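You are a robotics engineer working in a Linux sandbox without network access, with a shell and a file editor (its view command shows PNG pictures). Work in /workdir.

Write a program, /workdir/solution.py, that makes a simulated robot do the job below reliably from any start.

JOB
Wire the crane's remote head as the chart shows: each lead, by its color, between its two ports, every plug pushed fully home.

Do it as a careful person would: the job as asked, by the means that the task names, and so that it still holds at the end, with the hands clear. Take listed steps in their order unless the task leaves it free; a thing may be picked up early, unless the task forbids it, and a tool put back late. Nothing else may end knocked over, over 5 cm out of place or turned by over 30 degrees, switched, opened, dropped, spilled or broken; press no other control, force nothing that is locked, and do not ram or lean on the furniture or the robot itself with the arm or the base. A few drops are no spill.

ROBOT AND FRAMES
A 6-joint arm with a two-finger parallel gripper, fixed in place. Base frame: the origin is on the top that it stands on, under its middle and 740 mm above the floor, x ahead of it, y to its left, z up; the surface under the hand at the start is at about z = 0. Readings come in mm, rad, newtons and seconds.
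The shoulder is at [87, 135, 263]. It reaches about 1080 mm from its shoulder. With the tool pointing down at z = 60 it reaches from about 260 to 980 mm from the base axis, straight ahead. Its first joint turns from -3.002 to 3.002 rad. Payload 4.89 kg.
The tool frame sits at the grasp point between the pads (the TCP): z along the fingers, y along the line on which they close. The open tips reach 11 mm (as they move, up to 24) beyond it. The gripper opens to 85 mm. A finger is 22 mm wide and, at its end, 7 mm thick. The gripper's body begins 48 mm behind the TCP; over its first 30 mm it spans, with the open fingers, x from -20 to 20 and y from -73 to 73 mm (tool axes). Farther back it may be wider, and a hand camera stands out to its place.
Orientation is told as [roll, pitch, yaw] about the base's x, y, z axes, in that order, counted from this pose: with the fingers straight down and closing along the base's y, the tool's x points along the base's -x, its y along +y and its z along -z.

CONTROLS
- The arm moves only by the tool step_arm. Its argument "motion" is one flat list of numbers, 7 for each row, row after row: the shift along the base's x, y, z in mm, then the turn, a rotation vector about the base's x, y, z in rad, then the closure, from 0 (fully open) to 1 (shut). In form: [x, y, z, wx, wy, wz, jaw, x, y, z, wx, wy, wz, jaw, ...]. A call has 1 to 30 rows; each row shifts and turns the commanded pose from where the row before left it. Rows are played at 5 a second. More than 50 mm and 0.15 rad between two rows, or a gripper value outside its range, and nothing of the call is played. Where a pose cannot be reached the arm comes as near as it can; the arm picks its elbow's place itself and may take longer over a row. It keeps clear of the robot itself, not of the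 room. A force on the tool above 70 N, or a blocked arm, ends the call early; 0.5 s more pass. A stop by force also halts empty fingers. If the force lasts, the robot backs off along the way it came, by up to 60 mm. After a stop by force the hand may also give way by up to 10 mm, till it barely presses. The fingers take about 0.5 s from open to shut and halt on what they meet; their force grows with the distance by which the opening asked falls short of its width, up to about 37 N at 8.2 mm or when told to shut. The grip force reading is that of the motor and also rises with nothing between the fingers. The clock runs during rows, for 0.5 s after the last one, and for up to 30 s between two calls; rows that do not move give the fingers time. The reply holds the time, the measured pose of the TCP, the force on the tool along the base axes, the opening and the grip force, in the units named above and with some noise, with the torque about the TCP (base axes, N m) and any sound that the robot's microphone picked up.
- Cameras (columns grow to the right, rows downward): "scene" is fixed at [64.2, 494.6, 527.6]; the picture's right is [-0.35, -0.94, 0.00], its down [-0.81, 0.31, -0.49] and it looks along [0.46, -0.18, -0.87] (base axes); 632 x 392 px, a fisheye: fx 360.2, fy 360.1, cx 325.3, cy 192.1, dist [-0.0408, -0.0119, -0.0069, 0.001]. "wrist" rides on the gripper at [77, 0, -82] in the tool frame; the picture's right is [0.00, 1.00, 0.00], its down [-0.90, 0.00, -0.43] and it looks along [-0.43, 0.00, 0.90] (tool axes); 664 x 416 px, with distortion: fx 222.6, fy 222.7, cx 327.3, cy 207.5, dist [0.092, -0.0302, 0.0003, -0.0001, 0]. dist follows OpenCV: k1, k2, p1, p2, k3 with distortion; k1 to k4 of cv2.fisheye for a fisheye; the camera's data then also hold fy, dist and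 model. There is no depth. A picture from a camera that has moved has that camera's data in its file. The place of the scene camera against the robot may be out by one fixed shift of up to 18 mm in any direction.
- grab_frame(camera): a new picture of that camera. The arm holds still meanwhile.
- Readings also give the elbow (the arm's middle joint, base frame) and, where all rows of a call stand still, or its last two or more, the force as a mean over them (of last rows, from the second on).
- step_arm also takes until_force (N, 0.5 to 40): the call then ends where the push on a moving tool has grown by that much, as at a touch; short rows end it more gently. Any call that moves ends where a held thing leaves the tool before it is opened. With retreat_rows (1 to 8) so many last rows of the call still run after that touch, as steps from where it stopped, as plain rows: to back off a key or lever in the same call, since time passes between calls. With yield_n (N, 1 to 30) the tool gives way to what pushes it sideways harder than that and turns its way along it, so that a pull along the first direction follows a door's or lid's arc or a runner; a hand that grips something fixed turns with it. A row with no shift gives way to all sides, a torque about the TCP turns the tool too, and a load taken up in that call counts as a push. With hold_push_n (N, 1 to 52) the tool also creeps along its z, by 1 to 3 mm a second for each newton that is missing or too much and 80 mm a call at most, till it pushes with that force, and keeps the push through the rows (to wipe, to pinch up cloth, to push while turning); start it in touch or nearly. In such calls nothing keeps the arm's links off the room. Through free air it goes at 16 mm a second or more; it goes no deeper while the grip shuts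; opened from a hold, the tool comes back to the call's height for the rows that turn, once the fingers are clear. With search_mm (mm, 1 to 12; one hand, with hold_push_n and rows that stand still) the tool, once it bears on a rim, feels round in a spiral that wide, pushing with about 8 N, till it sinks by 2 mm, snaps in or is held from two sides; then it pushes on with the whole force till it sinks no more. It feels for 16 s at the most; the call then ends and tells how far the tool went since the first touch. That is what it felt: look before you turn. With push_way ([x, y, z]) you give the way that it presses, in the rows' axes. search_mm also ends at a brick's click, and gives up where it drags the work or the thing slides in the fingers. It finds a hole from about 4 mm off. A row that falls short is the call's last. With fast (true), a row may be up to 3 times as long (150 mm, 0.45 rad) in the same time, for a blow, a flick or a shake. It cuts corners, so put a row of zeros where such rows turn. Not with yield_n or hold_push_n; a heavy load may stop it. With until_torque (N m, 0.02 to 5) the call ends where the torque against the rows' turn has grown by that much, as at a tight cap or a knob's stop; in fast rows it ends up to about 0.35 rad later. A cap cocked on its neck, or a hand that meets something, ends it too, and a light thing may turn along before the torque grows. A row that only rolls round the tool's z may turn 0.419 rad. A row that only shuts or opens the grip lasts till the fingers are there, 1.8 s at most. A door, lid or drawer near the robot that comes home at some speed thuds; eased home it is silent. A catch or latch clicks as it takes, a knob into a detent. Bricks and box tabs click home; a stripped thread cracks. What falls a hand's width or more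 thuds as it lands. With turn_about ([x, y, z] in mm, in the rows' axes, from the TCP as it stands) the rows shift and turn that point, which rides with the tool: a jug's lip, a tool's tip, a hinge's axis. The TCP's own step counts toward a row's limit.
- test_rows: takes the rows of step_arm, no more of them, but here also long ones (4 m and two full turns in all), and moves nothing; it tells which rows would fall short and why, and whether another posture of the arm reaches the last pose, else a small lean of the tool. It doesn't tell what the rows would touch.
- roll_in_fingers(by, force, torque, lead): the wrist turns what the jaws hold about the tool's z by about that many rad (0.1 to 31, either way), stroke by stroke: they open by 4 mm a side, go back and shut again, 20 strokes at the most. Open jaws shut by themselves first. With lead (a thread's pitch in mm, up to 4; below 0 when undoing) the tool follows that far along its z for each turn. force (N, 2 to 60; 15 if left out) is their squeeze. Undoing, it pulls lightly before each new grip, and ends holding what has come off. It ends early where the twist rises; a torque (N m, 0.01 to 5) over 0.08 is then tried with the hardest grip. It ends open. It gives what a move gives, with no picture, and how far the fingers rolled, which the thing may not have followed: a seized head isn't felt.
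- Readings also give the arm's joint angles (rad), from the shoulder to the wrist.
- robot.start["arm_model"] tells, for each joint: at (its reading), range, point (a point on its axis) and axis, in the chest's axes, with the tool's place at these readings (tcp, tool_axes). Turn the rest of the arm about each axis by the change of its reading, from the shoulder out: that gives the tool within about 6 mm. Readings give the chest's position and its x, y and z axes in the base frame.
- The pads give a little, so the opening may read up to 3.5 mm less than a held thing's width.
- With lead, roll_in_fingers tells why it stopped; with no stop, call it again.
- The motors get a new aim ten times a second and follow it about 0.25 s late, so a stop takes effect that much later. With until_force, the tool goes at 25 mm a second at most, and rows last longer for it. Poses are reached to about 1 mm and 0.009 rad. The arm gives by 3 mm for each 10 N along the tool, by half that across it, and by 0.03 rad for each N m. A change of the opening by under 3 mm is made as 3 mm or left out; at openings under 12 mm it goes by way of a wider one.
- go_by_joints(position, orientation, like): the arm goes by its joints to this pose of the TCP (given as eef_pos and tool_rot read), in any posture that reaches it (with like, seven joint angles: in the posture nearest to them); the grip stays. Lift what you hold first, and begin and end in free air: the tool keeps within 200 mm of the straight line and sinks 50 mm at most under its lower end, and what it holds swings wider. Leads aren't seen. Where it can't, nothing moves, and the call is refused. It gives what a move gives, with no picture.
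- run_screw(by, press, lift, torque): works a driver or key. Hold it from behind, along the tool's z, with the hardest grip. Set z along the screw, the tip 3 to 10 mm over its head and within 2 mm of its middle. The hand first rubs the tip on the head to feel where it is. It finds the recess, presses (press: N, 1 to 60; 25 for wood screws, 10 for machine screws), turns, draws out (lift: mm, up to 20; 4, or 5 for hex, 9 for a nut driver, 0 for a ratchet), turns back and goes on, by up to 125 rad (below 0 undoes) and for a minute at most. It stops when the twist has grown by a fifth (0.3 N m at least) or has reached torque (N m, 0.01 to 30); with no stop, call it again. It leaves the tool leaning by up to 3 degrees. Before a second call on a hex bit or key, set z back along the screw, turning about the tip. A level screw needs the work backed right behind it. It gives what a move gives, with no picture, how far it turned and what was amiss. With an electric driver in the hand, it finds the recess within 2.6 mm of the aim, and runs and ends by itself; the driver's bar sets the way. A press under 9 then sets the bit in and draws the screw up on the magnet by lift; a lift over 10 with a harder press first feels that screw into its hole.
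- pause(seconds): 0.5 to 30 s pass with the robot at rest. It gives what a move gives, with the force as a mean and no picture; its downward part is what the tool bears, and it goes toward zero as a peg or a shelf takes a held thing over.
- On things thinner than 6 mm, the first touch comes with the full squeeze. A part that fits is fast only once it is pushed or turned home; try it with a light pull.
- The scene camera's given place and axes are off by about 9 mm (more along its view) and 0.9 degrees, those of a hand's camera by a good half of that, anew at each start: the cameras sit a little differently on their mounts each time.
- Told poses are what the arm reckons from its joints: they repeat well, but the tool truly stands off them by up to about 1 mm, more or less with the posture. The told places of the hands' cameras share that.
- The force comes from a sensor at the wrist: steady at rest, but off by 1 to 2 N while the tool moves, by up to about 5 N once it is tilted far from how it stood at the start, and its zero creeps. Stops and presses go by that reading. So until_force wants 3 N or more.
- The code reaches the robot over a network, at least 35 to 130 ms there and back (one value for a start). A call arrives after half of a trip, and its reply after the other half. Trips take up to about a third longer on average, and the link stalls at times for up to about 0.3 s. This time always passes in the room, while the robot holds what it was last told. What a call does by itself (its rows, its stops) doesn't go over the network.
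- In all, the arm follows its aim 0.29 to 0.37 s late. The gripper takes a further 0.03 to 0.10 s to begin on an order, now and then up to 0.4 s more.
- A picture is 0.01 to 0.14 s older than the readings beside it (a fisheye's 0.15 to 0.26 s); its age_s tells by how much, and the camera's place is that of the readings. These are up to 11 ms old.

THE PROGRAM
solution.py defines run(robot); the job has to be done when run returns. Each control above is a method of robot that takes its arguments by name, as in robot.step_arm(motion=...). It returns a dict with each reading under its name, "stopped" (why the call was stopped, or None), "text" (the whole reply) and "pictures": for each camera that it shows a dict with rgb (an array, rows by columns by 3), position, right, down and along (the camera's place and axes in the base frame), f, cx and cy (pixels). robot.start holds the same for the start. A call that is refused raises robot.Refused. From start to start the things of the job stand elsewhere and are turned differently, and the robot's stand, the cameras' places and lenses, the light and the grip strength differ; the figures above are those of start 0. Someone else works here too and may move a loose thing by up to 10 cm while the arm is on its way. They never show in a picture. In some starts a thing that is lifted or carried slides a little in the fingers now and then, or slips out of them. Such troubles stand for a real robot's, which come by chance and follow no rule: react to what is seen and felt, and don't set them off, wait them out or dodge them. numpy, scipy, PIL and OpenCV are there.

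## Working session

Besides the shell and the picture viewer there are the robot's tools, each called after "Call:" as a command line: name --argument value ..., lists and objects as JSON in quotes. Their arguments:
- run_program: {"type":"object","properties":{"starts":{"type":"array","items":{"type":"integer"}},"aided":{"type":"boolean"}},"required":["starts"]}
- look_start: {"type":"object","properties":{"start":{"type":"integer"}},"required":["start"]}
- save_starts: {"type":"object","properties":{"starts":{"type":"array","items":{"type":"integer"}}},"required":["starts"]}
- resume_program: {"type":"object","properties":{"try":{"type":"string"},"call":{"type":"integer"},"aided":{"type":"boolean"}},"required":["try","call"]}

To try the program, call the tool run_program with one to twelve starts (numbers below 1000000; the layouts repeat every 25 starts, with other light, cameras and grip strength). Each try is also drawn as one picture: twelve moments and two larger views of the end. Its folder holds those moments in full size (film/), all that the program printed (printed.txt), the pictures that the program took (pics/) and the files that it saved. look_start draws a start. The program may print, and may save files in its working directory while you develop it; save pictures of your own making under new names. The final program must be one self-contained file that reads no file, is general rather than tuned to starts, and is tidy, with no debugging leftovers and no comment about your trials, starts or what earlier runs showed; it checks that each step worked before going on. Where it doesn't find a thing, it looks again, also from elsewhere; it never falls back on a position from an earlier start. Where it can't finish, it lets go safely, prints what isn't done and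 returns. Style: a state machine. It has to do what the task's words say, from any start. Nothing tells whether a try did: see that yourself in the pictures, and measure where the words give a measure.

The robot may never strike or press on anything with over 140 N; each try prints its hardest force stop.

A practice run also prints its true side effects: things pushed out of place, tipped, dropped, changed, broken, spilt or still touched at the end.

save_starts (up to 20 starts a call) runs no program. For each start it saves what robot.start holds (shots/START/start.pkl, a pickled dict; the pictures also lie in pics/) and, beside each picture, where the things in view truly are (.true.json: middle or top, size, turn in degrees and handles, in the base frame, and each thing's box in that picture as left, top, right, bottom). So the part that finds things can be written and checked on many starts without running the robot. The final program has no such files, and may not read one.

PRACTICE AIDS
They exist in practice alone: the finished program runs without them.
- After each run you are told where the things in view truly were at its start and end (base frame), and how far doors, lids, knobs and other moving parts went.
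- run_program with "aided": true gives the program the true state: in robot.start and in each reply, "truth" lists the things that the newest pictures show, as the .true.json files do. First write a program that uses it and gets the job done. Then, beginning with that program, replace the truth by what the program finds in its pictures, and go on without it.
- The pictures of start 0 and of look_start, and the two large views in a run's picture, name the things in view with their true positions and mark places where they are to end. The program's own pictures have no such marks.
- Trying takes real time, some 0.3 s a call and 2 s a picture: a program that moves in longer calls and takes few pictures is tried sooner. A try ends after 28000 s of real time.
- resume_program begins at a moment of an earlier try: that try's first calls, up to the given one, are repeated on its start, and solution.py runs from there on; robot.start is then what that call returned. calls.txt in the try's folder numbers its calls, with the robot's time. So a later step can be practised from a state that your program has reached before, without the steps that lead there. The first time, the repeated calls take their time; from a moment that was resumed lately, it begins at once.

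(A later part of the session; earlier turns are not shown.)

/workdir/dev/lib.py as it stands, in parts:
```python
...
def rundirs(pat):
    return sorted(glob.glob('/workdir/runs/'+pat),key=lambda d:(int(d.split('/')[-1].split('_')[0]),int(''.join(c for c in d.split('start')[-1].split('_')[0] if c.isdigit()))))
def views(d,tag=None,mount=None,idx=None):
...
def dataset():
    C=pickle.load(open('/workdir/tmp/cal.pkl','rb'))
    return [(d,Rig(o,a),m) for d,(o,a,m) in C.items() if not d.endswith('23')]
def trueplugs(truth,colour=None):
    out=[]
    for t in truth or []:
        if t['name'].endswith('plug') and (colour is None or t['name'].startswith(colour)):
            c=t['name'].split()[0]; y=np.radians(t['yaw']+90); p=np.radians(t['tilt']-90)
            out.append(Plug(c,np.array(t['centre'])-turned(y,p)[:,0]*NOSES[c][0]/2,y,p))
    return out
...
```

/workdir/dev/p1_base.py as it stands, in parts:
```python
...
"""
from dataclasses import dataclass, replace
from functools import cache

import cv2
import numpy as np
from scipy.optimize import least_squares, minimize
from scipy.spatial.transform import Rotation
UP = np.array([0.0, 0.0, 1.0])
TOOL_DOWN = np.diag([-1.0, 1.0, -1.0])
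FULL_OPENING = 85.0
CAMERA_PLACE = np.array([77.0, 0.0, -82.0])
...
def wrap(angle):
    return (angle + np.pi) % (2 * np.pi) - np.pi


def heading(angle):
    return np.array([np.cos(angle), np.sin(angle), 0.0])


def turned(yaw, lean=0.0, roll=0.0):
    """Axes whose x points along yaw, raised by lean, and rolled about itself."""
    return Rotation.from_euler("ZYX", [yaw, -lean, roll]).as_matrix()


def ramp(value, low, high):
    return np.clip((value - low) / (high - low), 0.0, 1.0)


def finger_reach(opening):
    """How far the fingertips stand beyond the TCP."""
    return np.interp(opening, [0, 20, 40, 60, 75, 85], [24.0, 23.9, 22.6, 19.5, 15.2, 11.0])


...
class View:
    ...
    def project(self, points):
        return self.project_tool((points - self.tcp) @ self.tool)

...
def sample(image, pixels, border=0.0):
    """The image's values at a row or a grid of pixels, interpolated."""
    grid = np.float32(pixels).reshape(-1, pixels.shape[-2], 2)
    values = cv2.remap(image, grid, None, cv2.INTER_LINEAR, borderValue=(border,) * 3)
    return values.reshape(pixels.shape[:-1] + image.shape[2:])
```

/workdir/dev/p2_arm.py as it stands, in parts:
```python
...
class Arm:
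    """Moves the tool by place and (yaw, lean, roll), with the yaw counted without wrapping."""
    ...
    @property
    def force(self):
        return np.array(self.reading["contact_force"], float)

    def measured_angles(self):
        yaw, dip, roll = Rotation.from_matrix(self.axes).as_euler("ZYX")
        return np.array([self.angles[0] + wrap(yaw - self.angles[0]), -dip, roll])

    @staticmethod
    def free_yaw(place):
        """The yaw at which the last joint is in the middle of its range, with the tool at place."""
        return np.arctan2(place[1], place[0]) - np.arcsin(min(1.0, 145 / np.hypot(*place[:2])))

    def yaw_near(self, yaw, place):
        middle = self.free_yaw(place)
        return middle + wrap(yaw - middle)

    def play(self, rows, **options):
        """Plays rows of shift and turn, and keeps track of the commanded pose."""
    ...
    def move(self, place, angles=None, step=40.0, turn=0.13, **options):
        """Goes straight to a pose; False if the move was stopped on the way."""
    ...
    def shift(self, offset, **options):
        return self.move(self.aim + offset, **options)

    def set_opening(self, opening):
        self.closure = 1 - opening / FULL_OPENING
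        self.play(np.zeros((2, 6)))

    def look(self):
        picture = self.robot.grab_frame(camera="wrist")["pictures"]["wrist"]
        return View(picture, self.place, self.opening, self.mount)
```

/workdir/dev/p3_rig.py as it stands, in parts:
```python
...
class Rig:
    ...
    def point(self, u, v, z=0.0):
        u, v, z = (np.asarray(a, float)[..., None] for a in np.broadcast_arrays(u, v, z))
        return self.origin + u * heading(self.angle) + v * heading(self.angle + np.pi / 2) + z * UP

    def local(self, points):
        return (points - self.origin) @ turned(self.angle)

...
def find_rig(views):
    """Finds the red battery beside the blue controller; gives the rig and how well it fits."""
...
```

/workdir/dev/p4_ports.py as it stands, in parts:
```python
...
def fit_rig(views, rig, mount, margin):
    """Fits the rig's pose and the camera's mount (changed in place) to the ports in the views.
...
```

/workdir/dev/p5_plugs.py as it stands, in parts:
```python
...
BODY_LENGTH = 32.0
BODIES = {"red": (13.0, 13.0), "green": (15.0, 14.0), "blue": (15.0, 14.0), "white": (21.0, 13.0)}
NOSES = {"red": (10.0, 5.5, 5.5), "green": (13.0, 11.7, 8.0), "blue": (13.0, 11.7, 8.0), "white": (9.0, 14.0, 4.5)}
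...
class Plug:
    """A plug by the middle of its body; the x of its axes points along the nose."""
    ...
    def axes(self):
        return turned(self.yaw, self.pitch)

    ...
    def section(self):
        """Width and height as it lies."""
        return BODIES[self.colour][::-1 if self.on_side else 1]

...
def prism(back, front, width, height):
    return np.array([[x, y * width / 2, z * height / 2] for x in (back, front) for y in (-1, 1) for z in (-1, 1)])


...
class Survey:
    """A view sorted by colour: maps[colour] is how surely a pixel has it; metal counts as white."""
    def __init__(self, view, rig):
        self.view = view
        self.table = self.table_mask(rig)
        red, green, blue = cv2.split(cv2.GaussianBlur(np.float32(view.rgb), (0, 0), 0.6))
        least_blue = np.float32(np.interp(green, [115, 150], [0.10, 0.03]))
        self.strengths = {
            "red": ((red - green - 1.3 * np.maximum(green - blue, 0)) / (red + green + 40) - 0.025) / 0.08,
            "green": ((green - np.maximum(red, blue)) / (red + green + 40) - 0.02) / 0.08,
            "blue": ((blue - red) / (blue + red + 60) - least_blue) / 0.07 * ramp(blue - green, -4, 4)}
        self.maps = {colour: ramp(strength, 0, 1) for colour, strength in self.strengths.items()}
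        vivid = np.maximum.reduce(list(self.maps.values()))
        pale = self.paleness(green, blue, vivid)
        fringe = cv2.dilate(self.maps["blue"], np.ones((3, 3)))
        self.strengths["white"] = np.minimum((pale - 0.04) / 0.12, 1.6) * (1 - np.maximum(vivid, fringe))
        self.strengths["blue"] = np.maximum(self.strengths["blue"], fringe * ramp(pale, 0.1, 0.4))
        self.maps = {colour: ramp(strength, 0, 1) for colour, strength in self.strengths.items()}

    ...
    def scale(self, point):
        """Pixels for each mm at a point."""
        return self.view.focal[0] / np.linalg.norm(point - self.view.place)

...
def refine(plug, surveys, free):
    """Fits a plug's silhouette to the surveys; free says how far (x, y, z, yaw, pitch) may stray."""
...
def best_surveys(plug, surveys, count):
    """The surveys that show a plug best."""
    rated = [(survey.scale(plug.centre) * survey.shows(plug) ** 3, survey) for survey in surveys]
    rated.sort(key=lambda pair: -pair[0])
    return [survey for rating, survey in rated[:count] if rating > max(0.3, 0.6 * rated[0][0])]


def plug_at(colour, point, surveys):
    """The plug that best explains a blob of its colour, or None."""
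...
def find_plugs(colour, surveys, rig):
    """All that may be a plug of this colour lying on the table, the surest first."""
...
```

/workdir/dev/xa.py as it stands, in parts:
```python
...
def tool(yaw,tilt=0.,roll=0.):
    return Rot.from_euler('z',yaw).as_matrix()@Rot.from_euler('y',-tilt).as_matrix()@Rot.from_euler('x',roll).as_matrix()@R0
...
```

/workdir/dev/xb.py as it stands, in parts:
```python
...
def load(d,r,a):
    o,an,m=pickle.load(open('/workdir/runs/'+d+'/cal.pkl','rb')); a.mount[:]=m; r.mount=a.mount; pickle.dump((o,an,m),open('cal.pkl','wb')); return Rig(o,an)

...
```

View /workdir/tmp/g.png

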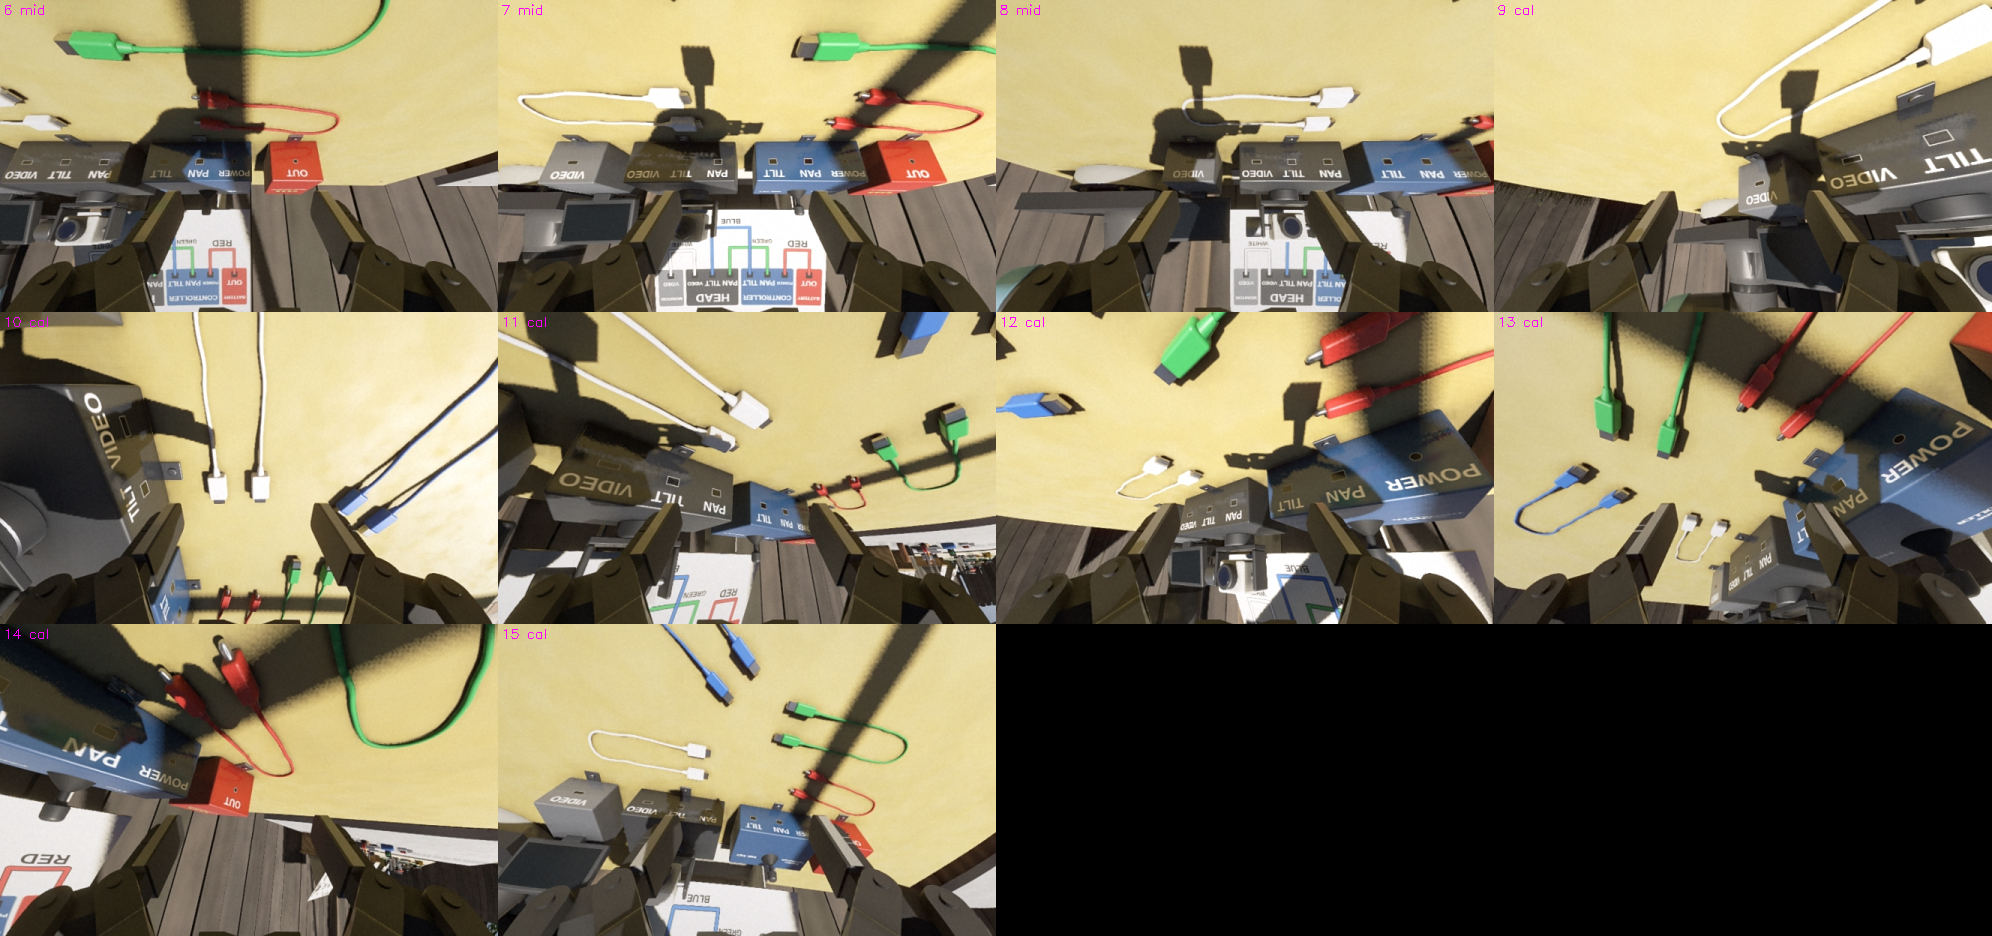

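```bash
cd /workdir; cat > dev/p6_hand.py <<'E'


# ---------------------------------------------------------------- the hand among the things

TALL_PARTS = -26.0  # behind this v the lens, the screen and the joystick rise above the tops
WRIST_RANGE = 2.85
FINGER_WIDTH, FINGER_THICKNESS = 22.0, 7.5
FORWARD_LEAN = np.radians(-33)


@cache
def hand_hull(opening):
    """Points on the outside of the hand and its camera, with x ahead and z up the tool."""
    tip, gap = -finger_reach(opening), opening / 2
    knuckle = np.interp(opening, [0, 40, 85], [63, 68, 74])
    outline = np.array([[11, gap + 7.5, tip], [11, gap + 10, tip + 20], [20, gap + 31, tip + 42],
                        [20, knuckle, 66], [20, knuckle, 90]])
    edge = np.concatenate([np.linspace(low, high, 6) for low, high in zip(outline, outline[1:])])
    fingers = [edge * [x, y, 1] for x in (-1, 0, 1) for y in (-1, 1)]
    body = [radius * heading(turn) + height * UP for turn in np.arange(12) * np.pi / 6
            for radius, height in ((42, 70), (42, 150), (55, 160), (55, 250))]
    camera = prism(-105, -55, 50, 40) + 97 * UP
    return np.concatenate(fingers + [body, camera])


def clearance(rig, place, angles, opening, seated=()):
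    """The hand's least distance from the devices and from the plugs seated in them."""
    u, v, z = rig.local(place + hand_hull(round(opening)) @ turned(*angles).T).T
    gaps = [np.maximum(v, z - DEVICE_TOP), v - TALL_PARTS]
    gaps += [np.maximum.reduce([abs(u - port.u) - 11, v - 48, z - PORT_HEIGHT - 8]) for port in seated]
    return np.min(gaps)


def clutter(points, surveys):
    """How surely something lies at each point: it is free if any view shows bare table behind it."""
    return 1 - np.max([sample(survey.bare, survey.view.project(points)) for survey in surveys], 0)


def seated_plug(rig, port, gap=0.0):
    return Plug(port.colour, rig.point(port.u, BODY_LENGTH / 2 + gap, PORT_HEIGHT), rig.inward)


@dataclass(frozen=True, eq=False)
class Grasp:
    """A way to take a plug by its sides from above."""
    plug: Plug
    yaw: float  # of the hand, counted without wrapping
    swing: float  # the turn that then points the plug at the ports
    lean: float
    back: float  # of the fingertips' middle, behind the body's
    lift: float  # of the fingertips' lowest edge, over the plug's underside
    opening: float

    @property
    def angles(self):
        return np.array([self.yaw, self.lean, 0.0])

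    @property
    def tip(self):
        rise = self.lift + FINGER_WIDTH / 2 * abs(np.sin(self.lean)) - self.plug.section[1] / 2
        return self.plug.centre - self.back * heading(self.plug.yaw) + rise * UP

    @property
    def place(self):
        return self.tip + finger_reach(self.plug.section[0]) * turned(*self.angles)[:, 2]

    def fouling(self, surveys):
        """About how many cubic mm of other things the fingers would meet as they sink and close."""
        reach = np.arange(self.plug.section[0] / 2 + 3, self.opening / 2 + FINGER_THICKNESS + 2, 2)
        swept = np.stack(np.meshgrid(np.arange(-12, 13, 2), np.r_[-reach, reach], np.arange(1, 16, 2)), -1)
        points = self.tip + swept.reshape(-1, 3) @ turned(*self.angles).T
        return 8 * ramp(clutter(points, surveys), 0.35, 0.75).sum()


def grasps(plug, swing, port_place):
    """All grasps from which the wrist can make the swing, each with what speaks against it."""
    width = plug.section[0]
    for half, lean, backs in ((0.0, 0.0, (3, -1, 7, 11)), (np.pi, FORWARD_LEAN, (0, 4, -3))):
        yaw = Arm.yaw_near(plug.yaw + swing + half, port_place) - swing
        if abs(yaw - Arm.free_yaw(plug.centre)) > WRIST_RANGE:
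            continue
        for back, lift, play in product(backs, (1.5, 5.5), (15, 9)):
            drawback = 20 * (half > 0) + 5 * abs(back - backs[0]) + 40 * (lift > 2) + 25 * (play < 12)
            yield Grasp(plug, yaw, swing, lean, back, lift, width + play), drawback
E
cat > dev/p7_job.py <<'E'


# ---------------------------------------------------------------- the job

LOOKOUTS = [[((520, 0, 520), 70, 0), ((520, 0, 520), 0, 10), ((520, 0, 520), -80, 25), ((450, -30, 520), -120, 25)],
            [((400, 300, 560), 60, 10), ((600, 150, 560), 0, 10), ((600, -200, 560), -30, 10), ((350, -400, 560), -90, 10)]]
ROW_VIEWS = [(70, 140, 140, 0, 50), (-110, 140, 140, 0, 50), (-290, 140, 140, 0, 50)]  # u, v, z, turn and lean
PORT_VIEWS = [(-270, 70, 110, -35, 45), (-230, 70, 110, 40, 45), (-200, 130, 120, 85, 5), (-110, 45, 125, 0, 10),
              (-40, 130, 120, -85, 5), (10, 70, 110, -40, 45), (20, 70, 110, 35, 45)]
SEARCH_SPOTS = [(-290, 130), (-110, 150), (70, 130), (-200, 280), (0, 280), (-430, 130), (210, 130), (-400, 300), (160, 300)]
ORDER = ("white", "red", "green", "blue")
MOST_TRIES = 14
SURE_MATCH = 0.68
CARRY_HEIGHT = 68.0


class State(Enum):
    FIND_DEVICES = auto()
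    MEASURE_PORTS = auto()
    FIND_PLUG = auto()
    INSPECT = auto()
    DRAG_CLEAR = auto()
    GRASP = auto()
    CARRY = auto()
    INSERT = auto()
    PUT_DOWN = auto()
    CHECK_PORT = auto()
    CHECK_ALL = auto()
    FINISH = auto()
    END = auto()


class Job:
    """The state machine: each state is the method of its name, which gives the next state."""

    def __init__(self, robot):
        self.arm = Arm(robot)
        self.rig = None
        self.seated = set()
        self.tries = Counter()
        self.last_seen = {}
        self.surveys = []
        self.plug = self.port = self.chosen = self.held = None

    def step(self, state):
        return getattr(self, state.name.lower())()

    # ---- getting about

    @property
    def outward(self):
        return heading(self.rig.inward + np.pi)

    def travel(self, place, angles, **options):
        """Goes to a pose, by way of open air where the straight way comes near the devices."""
        arm, rig = self.arm, self.rig
        opening = max(arm.opening, FULL_OPENING * (1 - arm.closure))
        ends = [np.r_[arm.aim, arm.angles], np.r_[place, np.pad(angles, (0, 3 - len(angles)))]]
        room = min(8, *(clearance(rig, end[:3], end[3:], opening) - 0.5 for end in ends))
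        for distance in (0, 60, 100, 140, 190, 260):
            vias = [end + np.r_[max(0, distance - rig.local(end[:3])[1]) * self.outward, 0, 0, 0] for end in ends]
            way = [ends[0], *vias, ends[1]]
            poses = np.concatenate([np.linspace(one, other, 12) for one, other in zip(way, way[1:])])
            if all(clearance(rig, pose[:3], pose[3:], opening) > room for pose in poses):
                break
        return all(arm.move(goal[:3], goal[3:], **options) for before, goal in zip(way, way[1:])
                   if np.abs(goal - before).max() > 1e-6)

    def survey_from(self, eye, yaw, lean):
        """Takes a picture from as near that place as the hand can safely go."""
        angles = (self.arm.yaw_near(yaw, eye) if abs(yaw - self.arm.free_yaw(eye)) > WRIST_RANGE else yaw, lean)
        place = eye - turned(*angles) @ TOOL_DOWN @ CAMERA_PLACE
        self.arm.closure = 0.0
        while clearance(self.rig, place, angles, FULL_OPENING) < 10:
            place = place + 3 * self.outward + 3 * UP * (place[2] < DEVICE_TOP + 25)
        self.travel(place, angles)
        return Survey(self.arm.look(), self.rig)

    def survey_over(self, u, v, height):
        eye = self.rig.point(u, v, height)
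        return self.survey_from(eye, self.arm.yaw_near(self.rig.inward + np.pi, eye), np.radians(-15))

    def rise(self, height=90.0):
        self.arm.shift(max(0.0, height - self.arm.place[2]) * UP, step=20)

    # ---- the devices

    def find_devices(self):
        arm = self.arm
        self.tries["devices"] += 1
        if self.tries["devices"] > 4:
            self.rig = None
            return State.FINISH
        self.rise(520)
        views = []
        for place, yaw, lean in LOOKOUTS[1 - self.tries["devices"] % 2]:
            arm.move(place, np.radians([yaw, lean]))
            views.append(arm.look())
        rig, score = find_rig(views)
        if score < 0.35:
            return State.FIND_DEVICES
        views = []
        for place in (rig.point(-160, 220, 500), rig.point(20, 220, 330)):
            arm.move(place, (arm.yaw_near(rig.inward, place), np.radians(20)))
            views.append(arm.look())
        self.rig, score = find_rig(views)
        return State.MEASURE_PORTS if score > 0.35 else State.FIND_DEVICES

    def measure_ports(self):
        arm, views = self.arm, []
        for poses, margins in ((ROW_VIEWS, (40, 12)), (PORT_VIEWS, (10, 4))):
            for u, v, z, turn, lean in poses:
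                place = self.rig.point(u, v, z)
                arm.move(place, (arm.yaw_near(self.rig.inward, place) + np.radians(turn), np.radians(lean)))
                views.append(arm.look())
            for margin in margins:
                self.rig, seen = fit_rig(views, self.rig, arm.mount, margin)
            if len(set(seen)) < 5:
                arm.mount[:] = 0
                arm.shift(100 * self.outward)
                return State.FIND_DEVICES
        return State.FIND_PLUG

    def is_seated(self, port, survey):
        expected = seated_plug(self.rig, port)
        found = refine(expected, [survey], (3, 3, 0, 0.05, 0))
        return found.match > 0.55 and np.linalg.norm(found.centre - expected.centre) < 4

    def check_port(self):
        self.rise(110)
        if self.is_seated(self.port, self.survey_over(self.port.u, 30, 200)):
            self.seated.add(self.port)
        return State.FIND_PLUG

    def check_all(self):
        count = len(self.seated)
        for u in (-335, -185, -30, 110):
            survey = self.survey_over(u, 30, 200)
            self.seated -= {port for port in self.seated if abs(port.u - u) < 70 and not self.is_seated(port, survey)}
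        return State.FINISH if len(self.seated) == count else State.FIND_PLUG

    # ---- taking a plug

    def open_ports(self, colour):
        return [port for port in PORTS if port.colour == colour and port not in self.seated]

    def loose_plugs(self, colour, surveys):
        seated = [seated_plug(self.rig, port).centre for port in self.seated]

        def loose(plug):
            return all(np.linalg.norm(survey.view.project(plug.centre) - survey.view.project(centre))
                       > 15 * survey.scale(centre) for survey in best_surveys(plug, surveys, 2) for centre in seated)

        return [plug for plug in find_plugs(colour, surveys, self.rig) if plug.match > SURE_MATCH and loose(plug)]

    def find_plug(self):
        colours = [colour for colour in ORDER if self.open_ports(colour) and self.tries[colour] < MOST_TRIES]
        if not colours:
            return State.CHECK_ALL
        colour = colours[0]
        self.tries[colour] += 1
        ports = self.open_ports(colour)
        near = self.last_seen.get(colour, (np.mean([port.u for port in ports]), 150))
        spots = sorted(SEARCH_SPOTS, key=lambda spot: np.hypot(*np.subtract(spot, near)))
        self.surveys = []
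        for u, v in [near] * (colour in self.last_seen) + spots:
            self.surveys.append(self.survey_over(u, max(v, 90), 260))
            plugs = self.loose_plugs(colour, self.surveys[-3:])[:len(ports)]
            if len(plugs) == len(ports):
                break
        if not plugs:
            self.tries[colour] += 3
            return State.FIND_PLUG
        self.plug, *others = sorted(plugs, key=lambda plug: self.rig.local(plug.centre)[1])
        on_right = others and (others[0].centre - self.plug.centre) @ self.plug.axes[:, 1] > 0
        self.port = ports[-1 if on_right else 0]
        self.last_seen[colour] = self.rig.local(plugs[-1].centre)[:2]
        return State.INSPECT

    def swing(self):
        """The turn that points the plug at its port and leaves the lead as a plain loop."""
        mates = [port for port in self.seated if port.colour == self.port.colour]
        bias = sum(np.sign(self.port.u - mate.u) for mate in mates) * np.radians(60)
        return wrap(self.rig.inward - self.plug.yaw + bias) - bias

    def best_grasp(self):
        """The grasp that fouls least, of those that clear the devices, and by how much it fouls."""
        options = grasps(self.plug, self.swing(), seated_plug(self.rig, self.port).centre)
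        rated = [(grasp, grasp.fouling(self.surveys), drawback) for grasp, drawback in options
                 if clearance(self.rig, grasp.place, grasp.angles, grasp.opening, self.seated) > 2.5]
        return min(rated, key=lambda option: option[1] + option[2], default=(None, np.inf))[:2]

    def inspect(self):
        plug = self.plug
        yaw = next(grasps(plug, self.swing(), seated_plug(self.rig, self.port).centre))[0].yaw
        self.surveys = [self.survey_from(plug.centre + turned(yaw) @ [ahead, aside, 160], yaw, np.radians(-8))
                        for ahead, aside in ((-10, 65), (-10, -65))]
        self.plug = plug_at(plug.colour, plug.centre, self.surveys)
        if not self.plug or self.plug.match < SURE_MATCH:
            return State.FIND_PLUG
        self.chosen, fouling = self.best_grasp()
        return State.GRASP if fouling < 150 else State.DRAG_CLEAR

    def clear_spot(self):
        """A place near the plug with room for the fingers and the hand."""
        plug, rig = self.plug, self.rig
        area = np.stack(np.meshgrid(np.arange(-30, 31, 3), np.arange(-30, 31, 3), [3]), -1).reshape(-1, 3)
        area = area[area[:, 0] > -18] @ plug.axes.T
        spots = [plug.centre + distance * heading(turn) for distance in (30, 45, 60, 80, 100)
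                 for turn in np.arange(16) * np.pi / 8]

        def drawback(spot):
            way = spot - plug.centre
            covered = clutter(spot * [1, 1, 0] + area, self.surveys).sum()
            return (3 * covered + np.linalg.norm(way) - 0.4 * way @ plug.axes[:, 0]
                    + 10 * max(0, 85 - rig.local(spot)[1]) + max(0, rig.local(spot)[1] - 220))

        return min(spots, key=drawback)

    def drag_clear(self):
        """Slides the plug to a clear spot, under the shut fingertips."""
        arm, plug = self.arm, self.plug
        way = (self.clear_spot() - plug.centre) * [1, 1, 0]
        angles = (arm.yaw_near(self.rig.inward, plug.centre), 0.0, 0.0)
        place = plug.centre + (plug.section[1] / 2 + finger_reach(0)) * UP
        while clearance(self.rig, place, angles, 0) < 2:
            place = place + self.outward
        arm.closure = 1.0
        self.travel(place + 60 * UP, angles)
        arm.move(place + 6 * UP, step=15, until_force=6)
        arm.move(place - 2 * UP, step=3)
        arm.shift(way, step=10)
        self.rise()
        self.last_seen[plug.colour] = self.rig.local(plug.centre + way)[:2]
        return State.FIND_PLUG

    def grasp(self):
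        arm, grasp = self.arm, self.chosen
        arm.closure = 1 - grasp.opening / FULL_OPENING
        self.travel(grasp.place + 55 * UP, grasp.angles)
        arm.move(grasp.place + 22 * UP, step=15)
        survey = Survey(arm.look(), self.rig)
        plug = refine(grasp.plug, [survey], (2, 2, 0, 0.05, 0))
        if plug.match < SURE_MATCH - 0.08 or np.linalg.norm(plug.centre - grasp.plug.centre) > 5:
            self.rise()
            return State.FIND_PLUG
        plug = refine(grasp.plug, self.surveys + [survey], (2, 2, 0, 0.05, 0))
        grasp = replace(grasp, plug=plug, yaw=grasp.yaw + wrap(plug.yaw - grasp.plug.yaw))
        arm.move(grasp.place + 14 * UP, grasp.angles)
        arm.move(grasp.place, step=3, until_force=6)
        arm.set_opening(0)
        if abs(arm.opening - BODIES[plug.colour][0]) > 1.5 or arm.place[2] > grasp.place[2] + 4:
            arm.set_opening(grasp.opening)
            self.rise()
            return State.FIND_PLUG
        self.held = (plug.centre - arm.place) @ arm.axes * [1, 0, 1], arm.measured_angles()[1]
        return State.CARRY

    # ---- plugging in

    def holds(self):
        return abs(self.arm.opening - BODIES[self.port.colour][0]) < 2.5

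    def holding_pose(self, gap, height=PORT_HEIGHT):
        """The hand's pose that holds the plug before its port, gap short of home."""
        offset, lean = self.held
        centre = seated_plug(self.rig, self.port, gap).centre + (height - PORT_HEIGHT) * UP
        yaw = self.chosen.yaw + self.chosen.swing
        angles = (yaw + wrap(2 * (self.rig.inward - yaw)) / 2, lean, 0.0)
        return centre - turned(*angles) @ offset, angles

    def gap(self):
        """How far the held plug is from home."""
        return self.rig.local(self.arm.place + self.arm.axes @ self.held[0])[1] - BODY_LENGTH / 2

    def line_up(self, gap):
        arm = self.arm
        place, angles = self.holding_pose(gap)
        arm.move(place, angles, step=10)
        miss = seated_plug(self.rig, self.port, gap).centre - arm.place - arm.axes @ self.held[0]
        arm.shift(miss)

    def carry(self):
        arm = self.arm
        arm.shift((CARRY_HEIGHT - self.chosen.plug.centre[2]) * UP, step=15)
        if self.holds() and self.travel(*self.holding_pose(70, CARRY_HEIGHT), step=20) and self.holds():
            arm.look()
            arm.move(*self.holding_pose(NOSES[self.port.colour][0] + 14, PORT_HEIGHT + 14), step=15)
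            if self.holds():
                return State.INSERT
        return State.PUT_DOWN

    def push_home(self, rest):
        """Pushes on in short steps till the plug has snapped in and is home; False if it is stopped before."""
        arm, snapped = self.arm, False
        for _ in range(14):
            before = self.gap()
            arm.play([np.r_[-2.5 * self.outward, 0, 0, 0], np.zeros(6), np.zeros(6)])
            snapped |= "snap" in arm.reading["text"]
            push = (arm.force - rest) @ self.outward
            if push > 28 or push > 9 and (snapped or before - self.gap() < 0.55 and self.gap() > 5.5):
                break
        return snapped

    def insert(self):
        arm, nose = self.arm, NOSES[self.port.colour][0]
        self.line_up(nose + 3)
        if self.port.colour == "white":
            arm.set_opening(BODIES["white"][0] - 5)
        rest = arm.force
        home = self.push_home(rest)
        if not home and self.gap() > 5.5:
            arm.move(arm.place + self.outward)
            arm.play(np.zeros((3, 6)), hold_push_n=10, search_mm=5, push_way=(-self.outward).tolist())
            arm.aim = arm.place
            home = "snap" in arm.reading["text"] or self.push_home(rest)
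        if not home:
            arm.shift(30 * self.outward, step=8)
            return State.PUT_DOWN
        arm.shift(self.outward * ((arm.force - rest) @ self.outward - 3) / 2.7)
        arm.set_opening(BODIES[self.port.colour][0] + 14)
        return State.CHECK_PORT

    def put_down(self):
        """Lays whatever the fingers still hold on the table, in front of the ports."""
        arm = self.arm
        if arm.opening > 2:
            arm.shift(max(0, 110 - self.rig.local(arm.place)[1]) * self.outward, step=15)
            arm.move(np.r_[arm.aim[:2], self.chosen.place[2] + 1], step=5, until_force=6)
        self.last_seen[self.port.colour] = self.rig.local(arm.place)[:2]
        arm.set_opening(self.chosen.opening)
        self.rise()
        return State.FIND_PLUG

    def finish(self):
        self.arm.set_opening(FULL_OPENING)
        if self.rig:
            u, v, z = self.rig.local(self.arm.place)
            self.arm.move(self.rig.point(u, max(v, 180), max(z, 220)), (self.arm.angles[0], 0.0))
        missing = [f"{port.colour} plug in {port}" for port in PORTS if port not in self.seated]
        print("Not done: " + ", ".join(missing) if missing else "All eight plugs are home.")
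        return State.END


def run(robot):
    job, state = Job(robot), State.FIND_DEVICES
    while state is not State.END:
        state = job.step(state)
E
python - <<'E'
import re
p='/workdir/dev/p1_base.py'; s=open(p).read()
s=s.replace("from dataclasses import dataclass, replace\nfrom functools import cache\n","from collections import Counter\nfrom dataclasses import dataclass, replace\nfrom enum import Enum, auto\nfrom functools import cache\nfrom itertools import product\n").replace("least_squares, minimize","least_squares")
open(p,'w').write(s)
p='/workdir/dev/p2_arm.py'; s=open(p).read()
s=s.replace("    def yaw_near(self, yaw, place):\n        middle = self.free_yaw(place)","    @staticmethod\n    def yaw_near(yaw, place):\n        middle = Arm.free_yaw(place)")
open(p,'w').write(s)
p='/workdir/dev/p5_plugs.py'; s=open(p).read()
s=s.replace("""        self.maps = {colour: ramp(strength, 0, 1) for colour, strength in self.strengths.items()}

    def table_mask""","""        self.maps = {colour: ramp(strength, 0, 1) for colour, strength in self.strengths.items()}
        self.bare = self.table * (1 - np.maximum.reduce(list(self.maps.values())))

    def table_mask""")
open(p,'w').write(s)
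E
cat > dev/drive.py <<'E'
"""dev driver: runs the Job with logging against the truth"""
from dev.lib import *
import dev.lib as L, time, traceback
D=np.radians
def fmt(x,n=1): return '('+','.join(('%.'+str(n)+'f')%v for v in np.atleast_1d(x))+')'
class DevJob(Job):
    def __init__(s,r):
        super().__init__(r); s.r=r; r.mount=s.arm.mount; s.out=open('log.txt','w'); s.brief=[]
    def log(s,*a): print(*a,file=s.out,flush=True)
    def near(s,col,pt):
        T=trueplugs(s.r.truth,col)
        return min(T,key=lambda q:np.linalg.norm(q.centre-pt)) if T else None
    def desc(s,p):
        t='%s %s hd%.0f m%.2f%s'%(p.colour,fmt(s.rig.local(p.centre),0),np.degrees(wrap(p.yaw-s.rig.inward)),p.match,' SIDE' if p.on_side else '')
        q=s.near(p.colour,p.centre)
        if q: t+=' err%s dy%.1f tp%.0f'%(fmt((p.centre-q.centre)@q.axes),np.degrees(wrap(p.yaw-q.yaw)),np.degrees(q.pitch))
        return t
    def is_seated(s,port,survey):
        e=seated_plug(s.rig,port); f=refine(e,[survey],(3,3,0,.05,0)); ok=super().is_seated(port,survey)
        q=s.near(port.colour,e.centre)
        s.log('   seated?',port,ok,'m%.2f'%f.match,fmt(s.rig.local(f.centre)-s.rig.local(e.centre)),'true',q and fmt(s.rig.local(q.centre)-s.rig.local(e.centre)))
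        return ok
    def best_grasp(s):
        g,f=super().best_grasp()
        if g: s.log('   grasp lean%.0f back%.0f lift%.1f op%.0f swing%.0f foul%.0f clr%.0f'%(np.degrees(g.lean),g.back,g.lift,g.opening,np.degrees(g.swing),f,clearance(s.rig,g.place,g.angles,g.opening,s.seated)))
        else: s.log('   no grasp')
        return g,f
    def push_home(s,rest):
        a=s.arm; P=a.play; T=[]
        def play(rows,**k):
            o=P(rows,**k); F=(a.force-rest)@turned(s.rig.angle); T.append('%.1f:%.0f%s%s'%(s.gap(),F[1],'(%.0f,%.0f)'%(F[0],F[2]) if max(abs(F[0]),abs(F[2]))>4 else '','S' if 'snap' in a.reading['text'] else '')); return o
        a.play=play; o=super().push_home(rest); a.play=P; s.log('   push',' '.join(T),o)
        if not o: s.brief.append('rim')
        return o
    def step(s,state):
        s.r.tag=state.name; c0=s.r.calls; n0=len(s.r.meta); t0=time.process_time()
        nxt=super().step(state); n=state.name; x=''
        if n=='MEASURE_PORTS':
            x='%s %.2f %s'%(fmt(s.rig.origin),np.degrees(s.rig.angle),fmt(s.arm.mount*[1,1,1,1e3,1e3,1e3])); pickle.dump((s.rig.origin,s.rig.angle,s.arm.mount),open('cal.pkl','wb'))
        if n in('FIND_PLUG','INSPECT') and s.plug and nxt.name!='CHECK_ALL': x=s.desc(s.plug)+' -> %s'%s.port
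        if n=='GRASP': x='w%.1f'%s.arm.opening+(' held%s'%fmt(s.held[0]) if nxt.name=='CARRY' else '')
        if n=='CARRY' and nxt.name=='INSERT':
            m=s.r.meta[-1]; q=s.near(s.port.colour,np.array(m['tcp']))
            if q:
                ax=turned(*s.holding_pose(0)[1]); e=(q.centre-m['tcp']-ax@s.held[0])@turned(s.rig.inward)
                x='inhand err%s pitch%.0f yaw%.0f'%(fmt(e),np.degrees(q.pitch),np.degrees(wrap(q.yaw-s.rig.inward)))
        s.log('[%d|%d] %s -> %s'%(c0,n0,n,nxt.name),x,'cpu%.1f'%(time.process_time()-t0))
        pickle.dump(getattr(s,'hist',[])+[dict(call=s.r.calls,next=nxt.name,seated=[PORTS.index(p) for p in s.seated])],open('hist.pkl','wb')); s.hist=pickle.load(open('hist.pkl','rb'))
        usual={'FIND_DEVICES':'MEASURE_PORTS','MEASURE_PORTS':'FIND_PLUG','FIND_PLUG':'INSPECT CHECK_ALL','INSPECT':'GRASP','GRASP':'CARRY','CARRY':'INSERT','INSERT':'CHECK_PORT','CHECK_ALL':'FINISH','FINISH':'END','PUT_DOWN':'FIND_PLUG','DRAG_CLEAR':'FIND_PLUG','CHECK_PORT':'FIND_PLUG'}
        if nxt.name not in usual.get(n,nxt.name): s.brief.append('%s>%s'%(n[:5],nxt.name[:4]))
        if n=='CHECK_PORT': s.brief.append(s.port.colour[0].upper()+('' if s.port in s.seated else '!'))
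        return nxt
def drive(robot,resume=None,state='FIND_DEVICES',maxsteps=200,cls=DevJob):
    r=Rec(robot); job=cls(r); state=State[state]; t0=time.time()
    if resume:
        d,call=resume; o,an,m=pickle.load(open('/workdir/runs/'+d+'/cal.pkl','rb')); job.arm.mount[:]=m; job.rig=Rig(o,an); pickle.dump((o,an,m),open('cal.pkl','wb')); r.calls=call
        if os.path.exists('/workdir/runs/'+d+'/hist.pkl'):
            h=[h for h in pickle.load(open('/workdir/runs/'+d+'/hist.pkl','rb')) if h['call']<=call]
            if h: job.seated={PORTS[i] for i in h[-1]['seated']}
    try:
        for _ in range(maxsteps):
            if state is State.END: break
            state=job.step(state)
    except Exception: traceback.print_exc(file=sys.stdout)
    print(' '.join(job.brief),'| calls',r.calls,'pics',len(r.meta),'t',r.last['time'])
    return job
E
cat > solution.py <<'E'
import sys; sys.path.insert(0,"/workdir")
from dev.drive import *
def run(robot):
    drive(robot,maxsteps=70)
E
python -c "import solution"
```

```text
(no output)
```

Call:
run_program --starts '[0]' --aided true

```text
start 0: the program ran to its end; ended at 602 s after 318 calls; force stops 0; side effects: none; picture: runs/018_start0/film.png
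truly, at the start (base frame, mm): red lead middle [781.0, 295.0, 3.0]; red plug middle [678.0, 346.0, 7.0], turned 77.0 degrees; red plug middle [666.0, 295.0, 7.0], turned 77.0 degrees; green lead middle [726.0, 426.0, 3.0]; green plug middle [598.0, 457.0, 7.0], turned 88.0 degrees; green plug middle [596.0, 405.0, 7.0], turned 88.0 degrees; blue lead middle [378.0, 549.0, 3.0]; blue plug middle [500.0, 499.0, 7.0], turned -124.0 degrees; blue plug middle [471.0, 456.0, 7.0], turned -124.0 degrees; white lead middle [336.0, 318.0, 3.0]; white plug middle [447.0, 347.0, 7.0], turned -89.0 degrees; white plug middle [449.0, 295.0, 7.0], turned -89.0 degrees; wiring chart middle [520.0, -18.0, 183.0], turned -180.0 degrees
truly, at the end (base frame, mm): red plug middle [677.0, 346.0, 7.0], turned 74.0 degrees; red plug middle [632.0, 322.0, 7.0], turned 65.0 degrees; green lead middle [564.0, 362.0, 20.0]; green plug middle [485.0, 240.0, 40.0], turned -180.0 degrees; green plug middle [640.0, 240.0, 40.0], turned -180.0 degrees; blue lead middle [378.0, 549.0, 3.0]; blue plug middle [500.0, 499.0, 7.0], turned -124.0 degrees; blue plug middle [471.0, 456.0, 7.0], turned -124.0 degrees; white lead middle [307.0, 349.0, 21.0]; white plug middle [365.0, 242.0, 40.0], turned -180.0 degrees; white plug middle [250.0, 242.0, 39.0], turned 180.0 degrees; wiring chart middle [520.0, -18.0, 183.0], turned -180.0 degrees
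W W INSPE>DRAG INSPE>DRAG INSPE>DRAG INSPE>DRAG INSPE>DRAG INSPE>DRAG INSPE>DRAG INSPE>DRAG INSPE>DRAG INSPE>DRAG INSPE>DRAG INSPE>DRAG INSPE>DRAG INSPE>DRAG G G | calls 318 pics 85 t 602.0
```

```bash
cd /workdir; d=$(ls -d runs/* | tail -1); echo $d; cat $d/log.txt
```

```text
runs/018_start0
[0|0] FIND_DEVICES -> MEASURE_PORTS  cpu2.0
[13|6] MEASURE_PORTS -> FIND_PLUG (640.2,230.3,-0.3) -0.03 (-1.4,-0.9,5.0,-3.9,-0.5,0.5) cpu1.0
[33|16] FIND_PLUG -> INSPECT white (-196,64,7) hd92 m0.91 err(-0.5,-0.4,-0.5) dy0.8 tp0 -> monitor VIDEO cpu0.7
   grasp lean0 back3 lift1.5 op36 swing-91 foul2 clr3
[35|17] INSPECT -> GRASP white (-196,64,7) hd91 m0.92 err(-0.5,-0.7,-0.5) dy0.1 tp0 -> monitor VIDEO cpu0.2
[39|19] GRASP -> CARRY w21.1 held(3.7,0.0,-19.7) cpu0.1
[45|20] CARRY -> INSERT inhand err(0.5,-0.3,-0.2) pitch0 yaw1 cpu0.0
   push 9.6:1 8.2:5(-0,6) 6.5:5(-3,10) 4.0:8(-2,7) 0.9:4(-3,12) -1.4:2(-7,12)S -2.1:15(4,-9) True
[49|21] INSERT -> CHECK_PORT  cpu0.0
   seated? monitor VIDEO True m0.90 (-0.3,0.7,0.0) true (-0.2,0.0,-1.0)
[61|21] CHECK_PORT -> FIND_PLUG  cpu0.1
[65|22] FIND_PLUG -> INSPECT white (-212,123,7) hd61 m0.88 err(0.2,0.8,-0.5) dy-0.3 tp0 -> head VIDEO cpu0.5
   grasp lean0 back3 lift1.5 op36 swing-61 foul0 clr56
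[67|23] INSPECT -> GRASP white (-212,124,7) hd61 m0.92 err(-0.1,0.8,-0.5) dy-0.2 tp0 -> head VIDEO cpu0.2
[71|25] GRASP -> CARRY w21.1 held(3.2,-0.0,-18.4) cpu0.1
[77|26] CARRY -> INSERT inhand err(0.5,-0.4,0.2) pitch0 yaw0 cpu0.0
   push 9.6:0 7.8:3 6.4:7 4.6:11 1.1:9 -0.4:12S True
[81|27] INSERT -> CHECK_PORT  cpu0.0
   seated? head VIDEO True m0.95 (0.2,0.2,0.0) true (-0.2,0.1,0.3)
[92|27] CHECK_PORT -> FIND_PLUG  cpu0.1
[96|28] FIND_PLUG -> INSPECT red (33,63,7) hd-102 m0.87 err(-2.1,0.4,-0.5) dy1.3 tp0 -> battery OUT cpu0.1
   no grasp
[98|29] INSPECT -> DRAG_CLEAR red (31,63,7) hd-102 m0.86 err(-0.6,0.6,-0.5) dy1.2 tp0 -> battery OUT cpu0.1
[102|31] DRAG_CLEAR -> FIND_PLUG  cpu0.0
[107|31] FIND_PLUG -> INSPECT red (22,66,7) hd-104 m0.84 err(-1.6,0.9,-0.5) dy2.7 tp0 -> battery OUT cpu0.1
   no grasp
[109|32] INSPECT -> DRAG_CLEAR red (21,66,7) hd-105 m0.86 err(-1.0,1.0,-0.5) dy1.7 tp0 -> battery OUT cpu0.1
[113|34] DRAG_CLEAR -> FIND_PLUG  cpu0.0
[118|34] FIND_PLUG -> INSPECT red (15,74,7) hd-107 m0.83 err(-1.7,1.0,-0.5) dy2.7 tp0 -> battery OUT cpu0.1
   no grasp
[120|35] INSPECT -> DRAG_CLEAR red (14,74,7) hd-109 m0.86 err(-1.0,0.9,-0.5) dy1.4 tp0 -> battery OUT cpu0.2
[124|37] DRAG_CLEAR -> FIND_PLUG  cpu0.0
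[129|37] FIND_PLUG -> INSPECT red (9,75,7) hd-112 m0.82 err(-1.1,1.1,-0.5) dy1.7 tp0 -> battery OUT cpu0.1
   no grasp
[131|38] INSPECT -> DRAG_CLEAR red (9,75,7) hd-113 m0.87 err(-0.7,1.0,-0.5) dy0.6 tp0 -> battery OUT cpu0.2
[135|40] DRAG_CLEAR -> FIND_PLUG  cpu0.0
[140|40] FIND_PLUG -> INSPECT red (-1,81,7) hd-112 m0.83 err(-1.2,1.1,-0.5) dy0.9 tp0 -> battery OUT cpu0.1
   no grasp
[142|41] INSPECT -> DRAG_CLEAR red (-1,82,7) hd-113 m0.86 err(-0.8,1.0,-0.5) dy-0.0 tp0 -> battery OUT cpu0.2
[146|43] DRAG_CLEAR -> FIND_PLUG  cpu0.0
[151|43] FIND_PLUG -> INSPECT red (-5,84,7) hd-113 m0.82 err(-1.2,1.1,-0.5) dy0.8 tp0 -> battery OUT cpu0.1
   no grasp
[153|44] INSPECT -> DRAG_CLEAR red (-5,84,7) hd-114 m0.85 err(-0.9,1.0,-0.5) dy0.3 tp0 -> battery OUT cpu0.2
[157|46] DRAG_CLEAR -> FIND_PLUG  cpu0.0
[162|46] FIND_PLUG -> INSPECT red (-5,85,7) hd-113 m0.84 err(-1.5,1.2,-0.5) dy0.6 tp0 -> battery OUT cpu0.1
   no grasp
[164|47] INSPECT -> DRAG_CLEAR red (-5,85,7) hd-114 m0.87 err(-0.8,1.3,-0.5) dy0.2 tp0 -> battery OUT cpu0.2
[168|49] DRAG_CLEAR -> FIND_PLUG  cpu0.0
[173|49] FIND_PLUG -> INSPECT red (-5,85,7) hd-114 m0.84 err(-1.3,0.8,-0.5) dy0.6 tp0 -> battery OUT cpu0.1
   no grasp
[175|50] INSPECT -> DRAG_CLEAR red (-5,86,7) hd-115 m0.86 err(-0.6,0.6,-0.5) dy-0.0 tp0 -> battery OUT cpu0.2
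[179|52] DRAG_CLEAR -> FIND_PLUG  cpu0.0
[184|52] FIND_PLUG -> INSPECT red (-4,86,7) hd-114 m0.84 err(-1.1,1.6,-0.5) dy1.1 tp0 -> battery OUT cpu0.1
   no grasp
[186|53] INSPECT -> DRAG_CLEAR red (-5,86,7) hd-115 m0.87 err(-0.7,1.4,-0.5) dy0.3 tp0 -> battery OUT cpu0.2
[190|55] DRAG_CLEAR -> FIND_PLUG  cpu0.0
[195|55] FIND_PLUG -> INSPECT red (-5,87,7) hd-115 m0.85 err(-1.3,0.3,-0.5) dy0.2 tp0 -> battery OUT cpu0.1
   no grasp
[197|56] INSPECT -> DRAG_CLEAR red (-5,87,7) hd-115 m0.86 err(-0.9,0.4,-0.5) dy-0.4 tp0 -> battery OUT cpu0.2
[201|58] DRAG_CLEAR -> FIND_PLUG  cpu0.0
[206|58] FIND_PLUG -> INSPECT red (-4,87,7) hd-115 m0.84 err(-1.1,0.9,-0.5) dy0.2 tp0 -> battery OUT cpu0.1
   no grasp
[208|59] INSPECT -> DRAG_CLEAR red (-4,88,7) hd-116 m0.87 err(-0.8,0.8,-0.5) dy-0.8 tp0 -> battery OUT cpu0.1
[212|61] DRAG_CLEAR -> FIND_PLUG  cpu0.0
[217|61] FIND_PLUG -> INSPECT red (-3,88,7) hd-115 m0.84 err(-0.6,0.8,-0.5) dy0.3 tp0 -> battery OUT cpu0.1
   no grasp
[219|62] INSPECT -> DRAG_CLEAR red (-4,88,7) hd-115 m0.86 err(-0.3,0.7,-0.5) dy0.1 tp0 -> battery OUT cpu0.1
[223|64] DRAG_CLEAR -> FIND_PLUG  cpu0.0
[228|64] FIND_PLUG -> INSPECT red (-5,88,7) hd-116 m0.84 err(-0.8,1.2,-0.5) dy0.7 tp0 -> battery OUT cpu0.1
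   no grasp
[230|65] INSPECT -> DRAG_CLEAR red (-5,88,7) hd-117 m0.87 err(-0.6,1.4,-0.5) dy-0.3 tp0 -> battery OUT cpu0.1
[234|67] DRAG_CLEAR -> FIND_PLUG  cpu0.0
[239|67] FIND_PLUG -> INSPECT red (-3,88,7) hd-115 m0.83 err(-0.8,1.3,-0.5) dy0.3 tp0 -> battery OUT cpu0.1
   no grasp
[241|68] INSPECT -> DRAG_CLEAR red (-4,88,7) hd-115 m0.87 err(-0.7,1.1,-0.5) dy-0.5 tp0 -> battery OUT cpu0.1
[245|70] DRAG_CLEAR -> FIND_PLUG  cpu0.0
[250|70] FIND_PLUG -> INSPECT green (-36,174,7) hd-92 m0.89 err(-2.2,0.2,0.0) dy0.2 tp0 -> controller PAN cpu0.1
   grasp lean-33 back0 lift1.5 op30 swing92 foul0 clr105
[252|71] INSPECT -> GRASP green (-37,174,7) hd-92 m0.90 err(-1.0,0.1,0.0) dy-0.0 tp0 -> controller PAN cpu0.2
[256|73] GRASP -> CARRY w14.9 held(-0.4,-0.0,-24.6) cpu0.1
[262|74] CARRY -> INSERT inhand err(0.6,0.1,0.1) pitch0 yaw-1 cpu0.0
   push 13.5:-0 11.7:3 10.2:5 7.3:4 6.4:8 5.3:12 0.6:9S 0.5:13 True
[266|75] INSERT -> CHECK_PORT  cpu0.0
   seated? controller PAN True m0.85 (-0.1,0.4,0.0) true (-0.2,0.2,0.3)
[278|75] CHECK_PORT -> FIND_PLUG  cpu0.1
[281|76] FIND_PLUG -> INSPECT green (-35,227,7) hd-90 m0.89 err(-1.1,0.1,0.0) dy-0.1 tp0 -> head PAN cpu0.1
   grasp lean-33 back0 lift1.5 op30 swing90 foul0 clr112
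[283|77] INSPECT -> GRASP green (-35,227,7) hd-90 m0.90 err(-0.6,-0.1,0.0) dy0.3 tp0 -> head PAN cpu0.1
[287|79] GRASP -> CARRY w15.1 held(0.5,-0.0,-24.5) cpu0.1
[293|80] CARRY -> INSERT inhand err(0.2,-0.7,0.1) pitch0 yaw0 cpu0.0
   push 13.4:-0 11.3:1 9.5:4 6.8:2 6.1:6 5.0:11 1.2:8S 0.2:13 True
[297|81] INSERT -> CHECK_PORT  cpu0.0
   seated? head PAN True m0.92 (-0.4,0.2,0.0) true (-0.2,0.2,0.3)
[309|81] CHECK_PORT -> FIND_PLUG  cpu0.1
[312|82] FIND_PLUG -> INSPECT blue (-176,231,7) hd57 m0.83 err(-2.3,0.5,0.0) dy0.8 tp0 -> head TILT cpu0.1
   grasp lean-33 back0 lift1.5 op30 swing-57 foul30 clr143
[314|83] INSPECT -> GRASP blue (-175,230,7) hd57 m0.86 err(-1.0,0.2,0.0) dy0.5 tp0 -> head TILT cpu0.2
```

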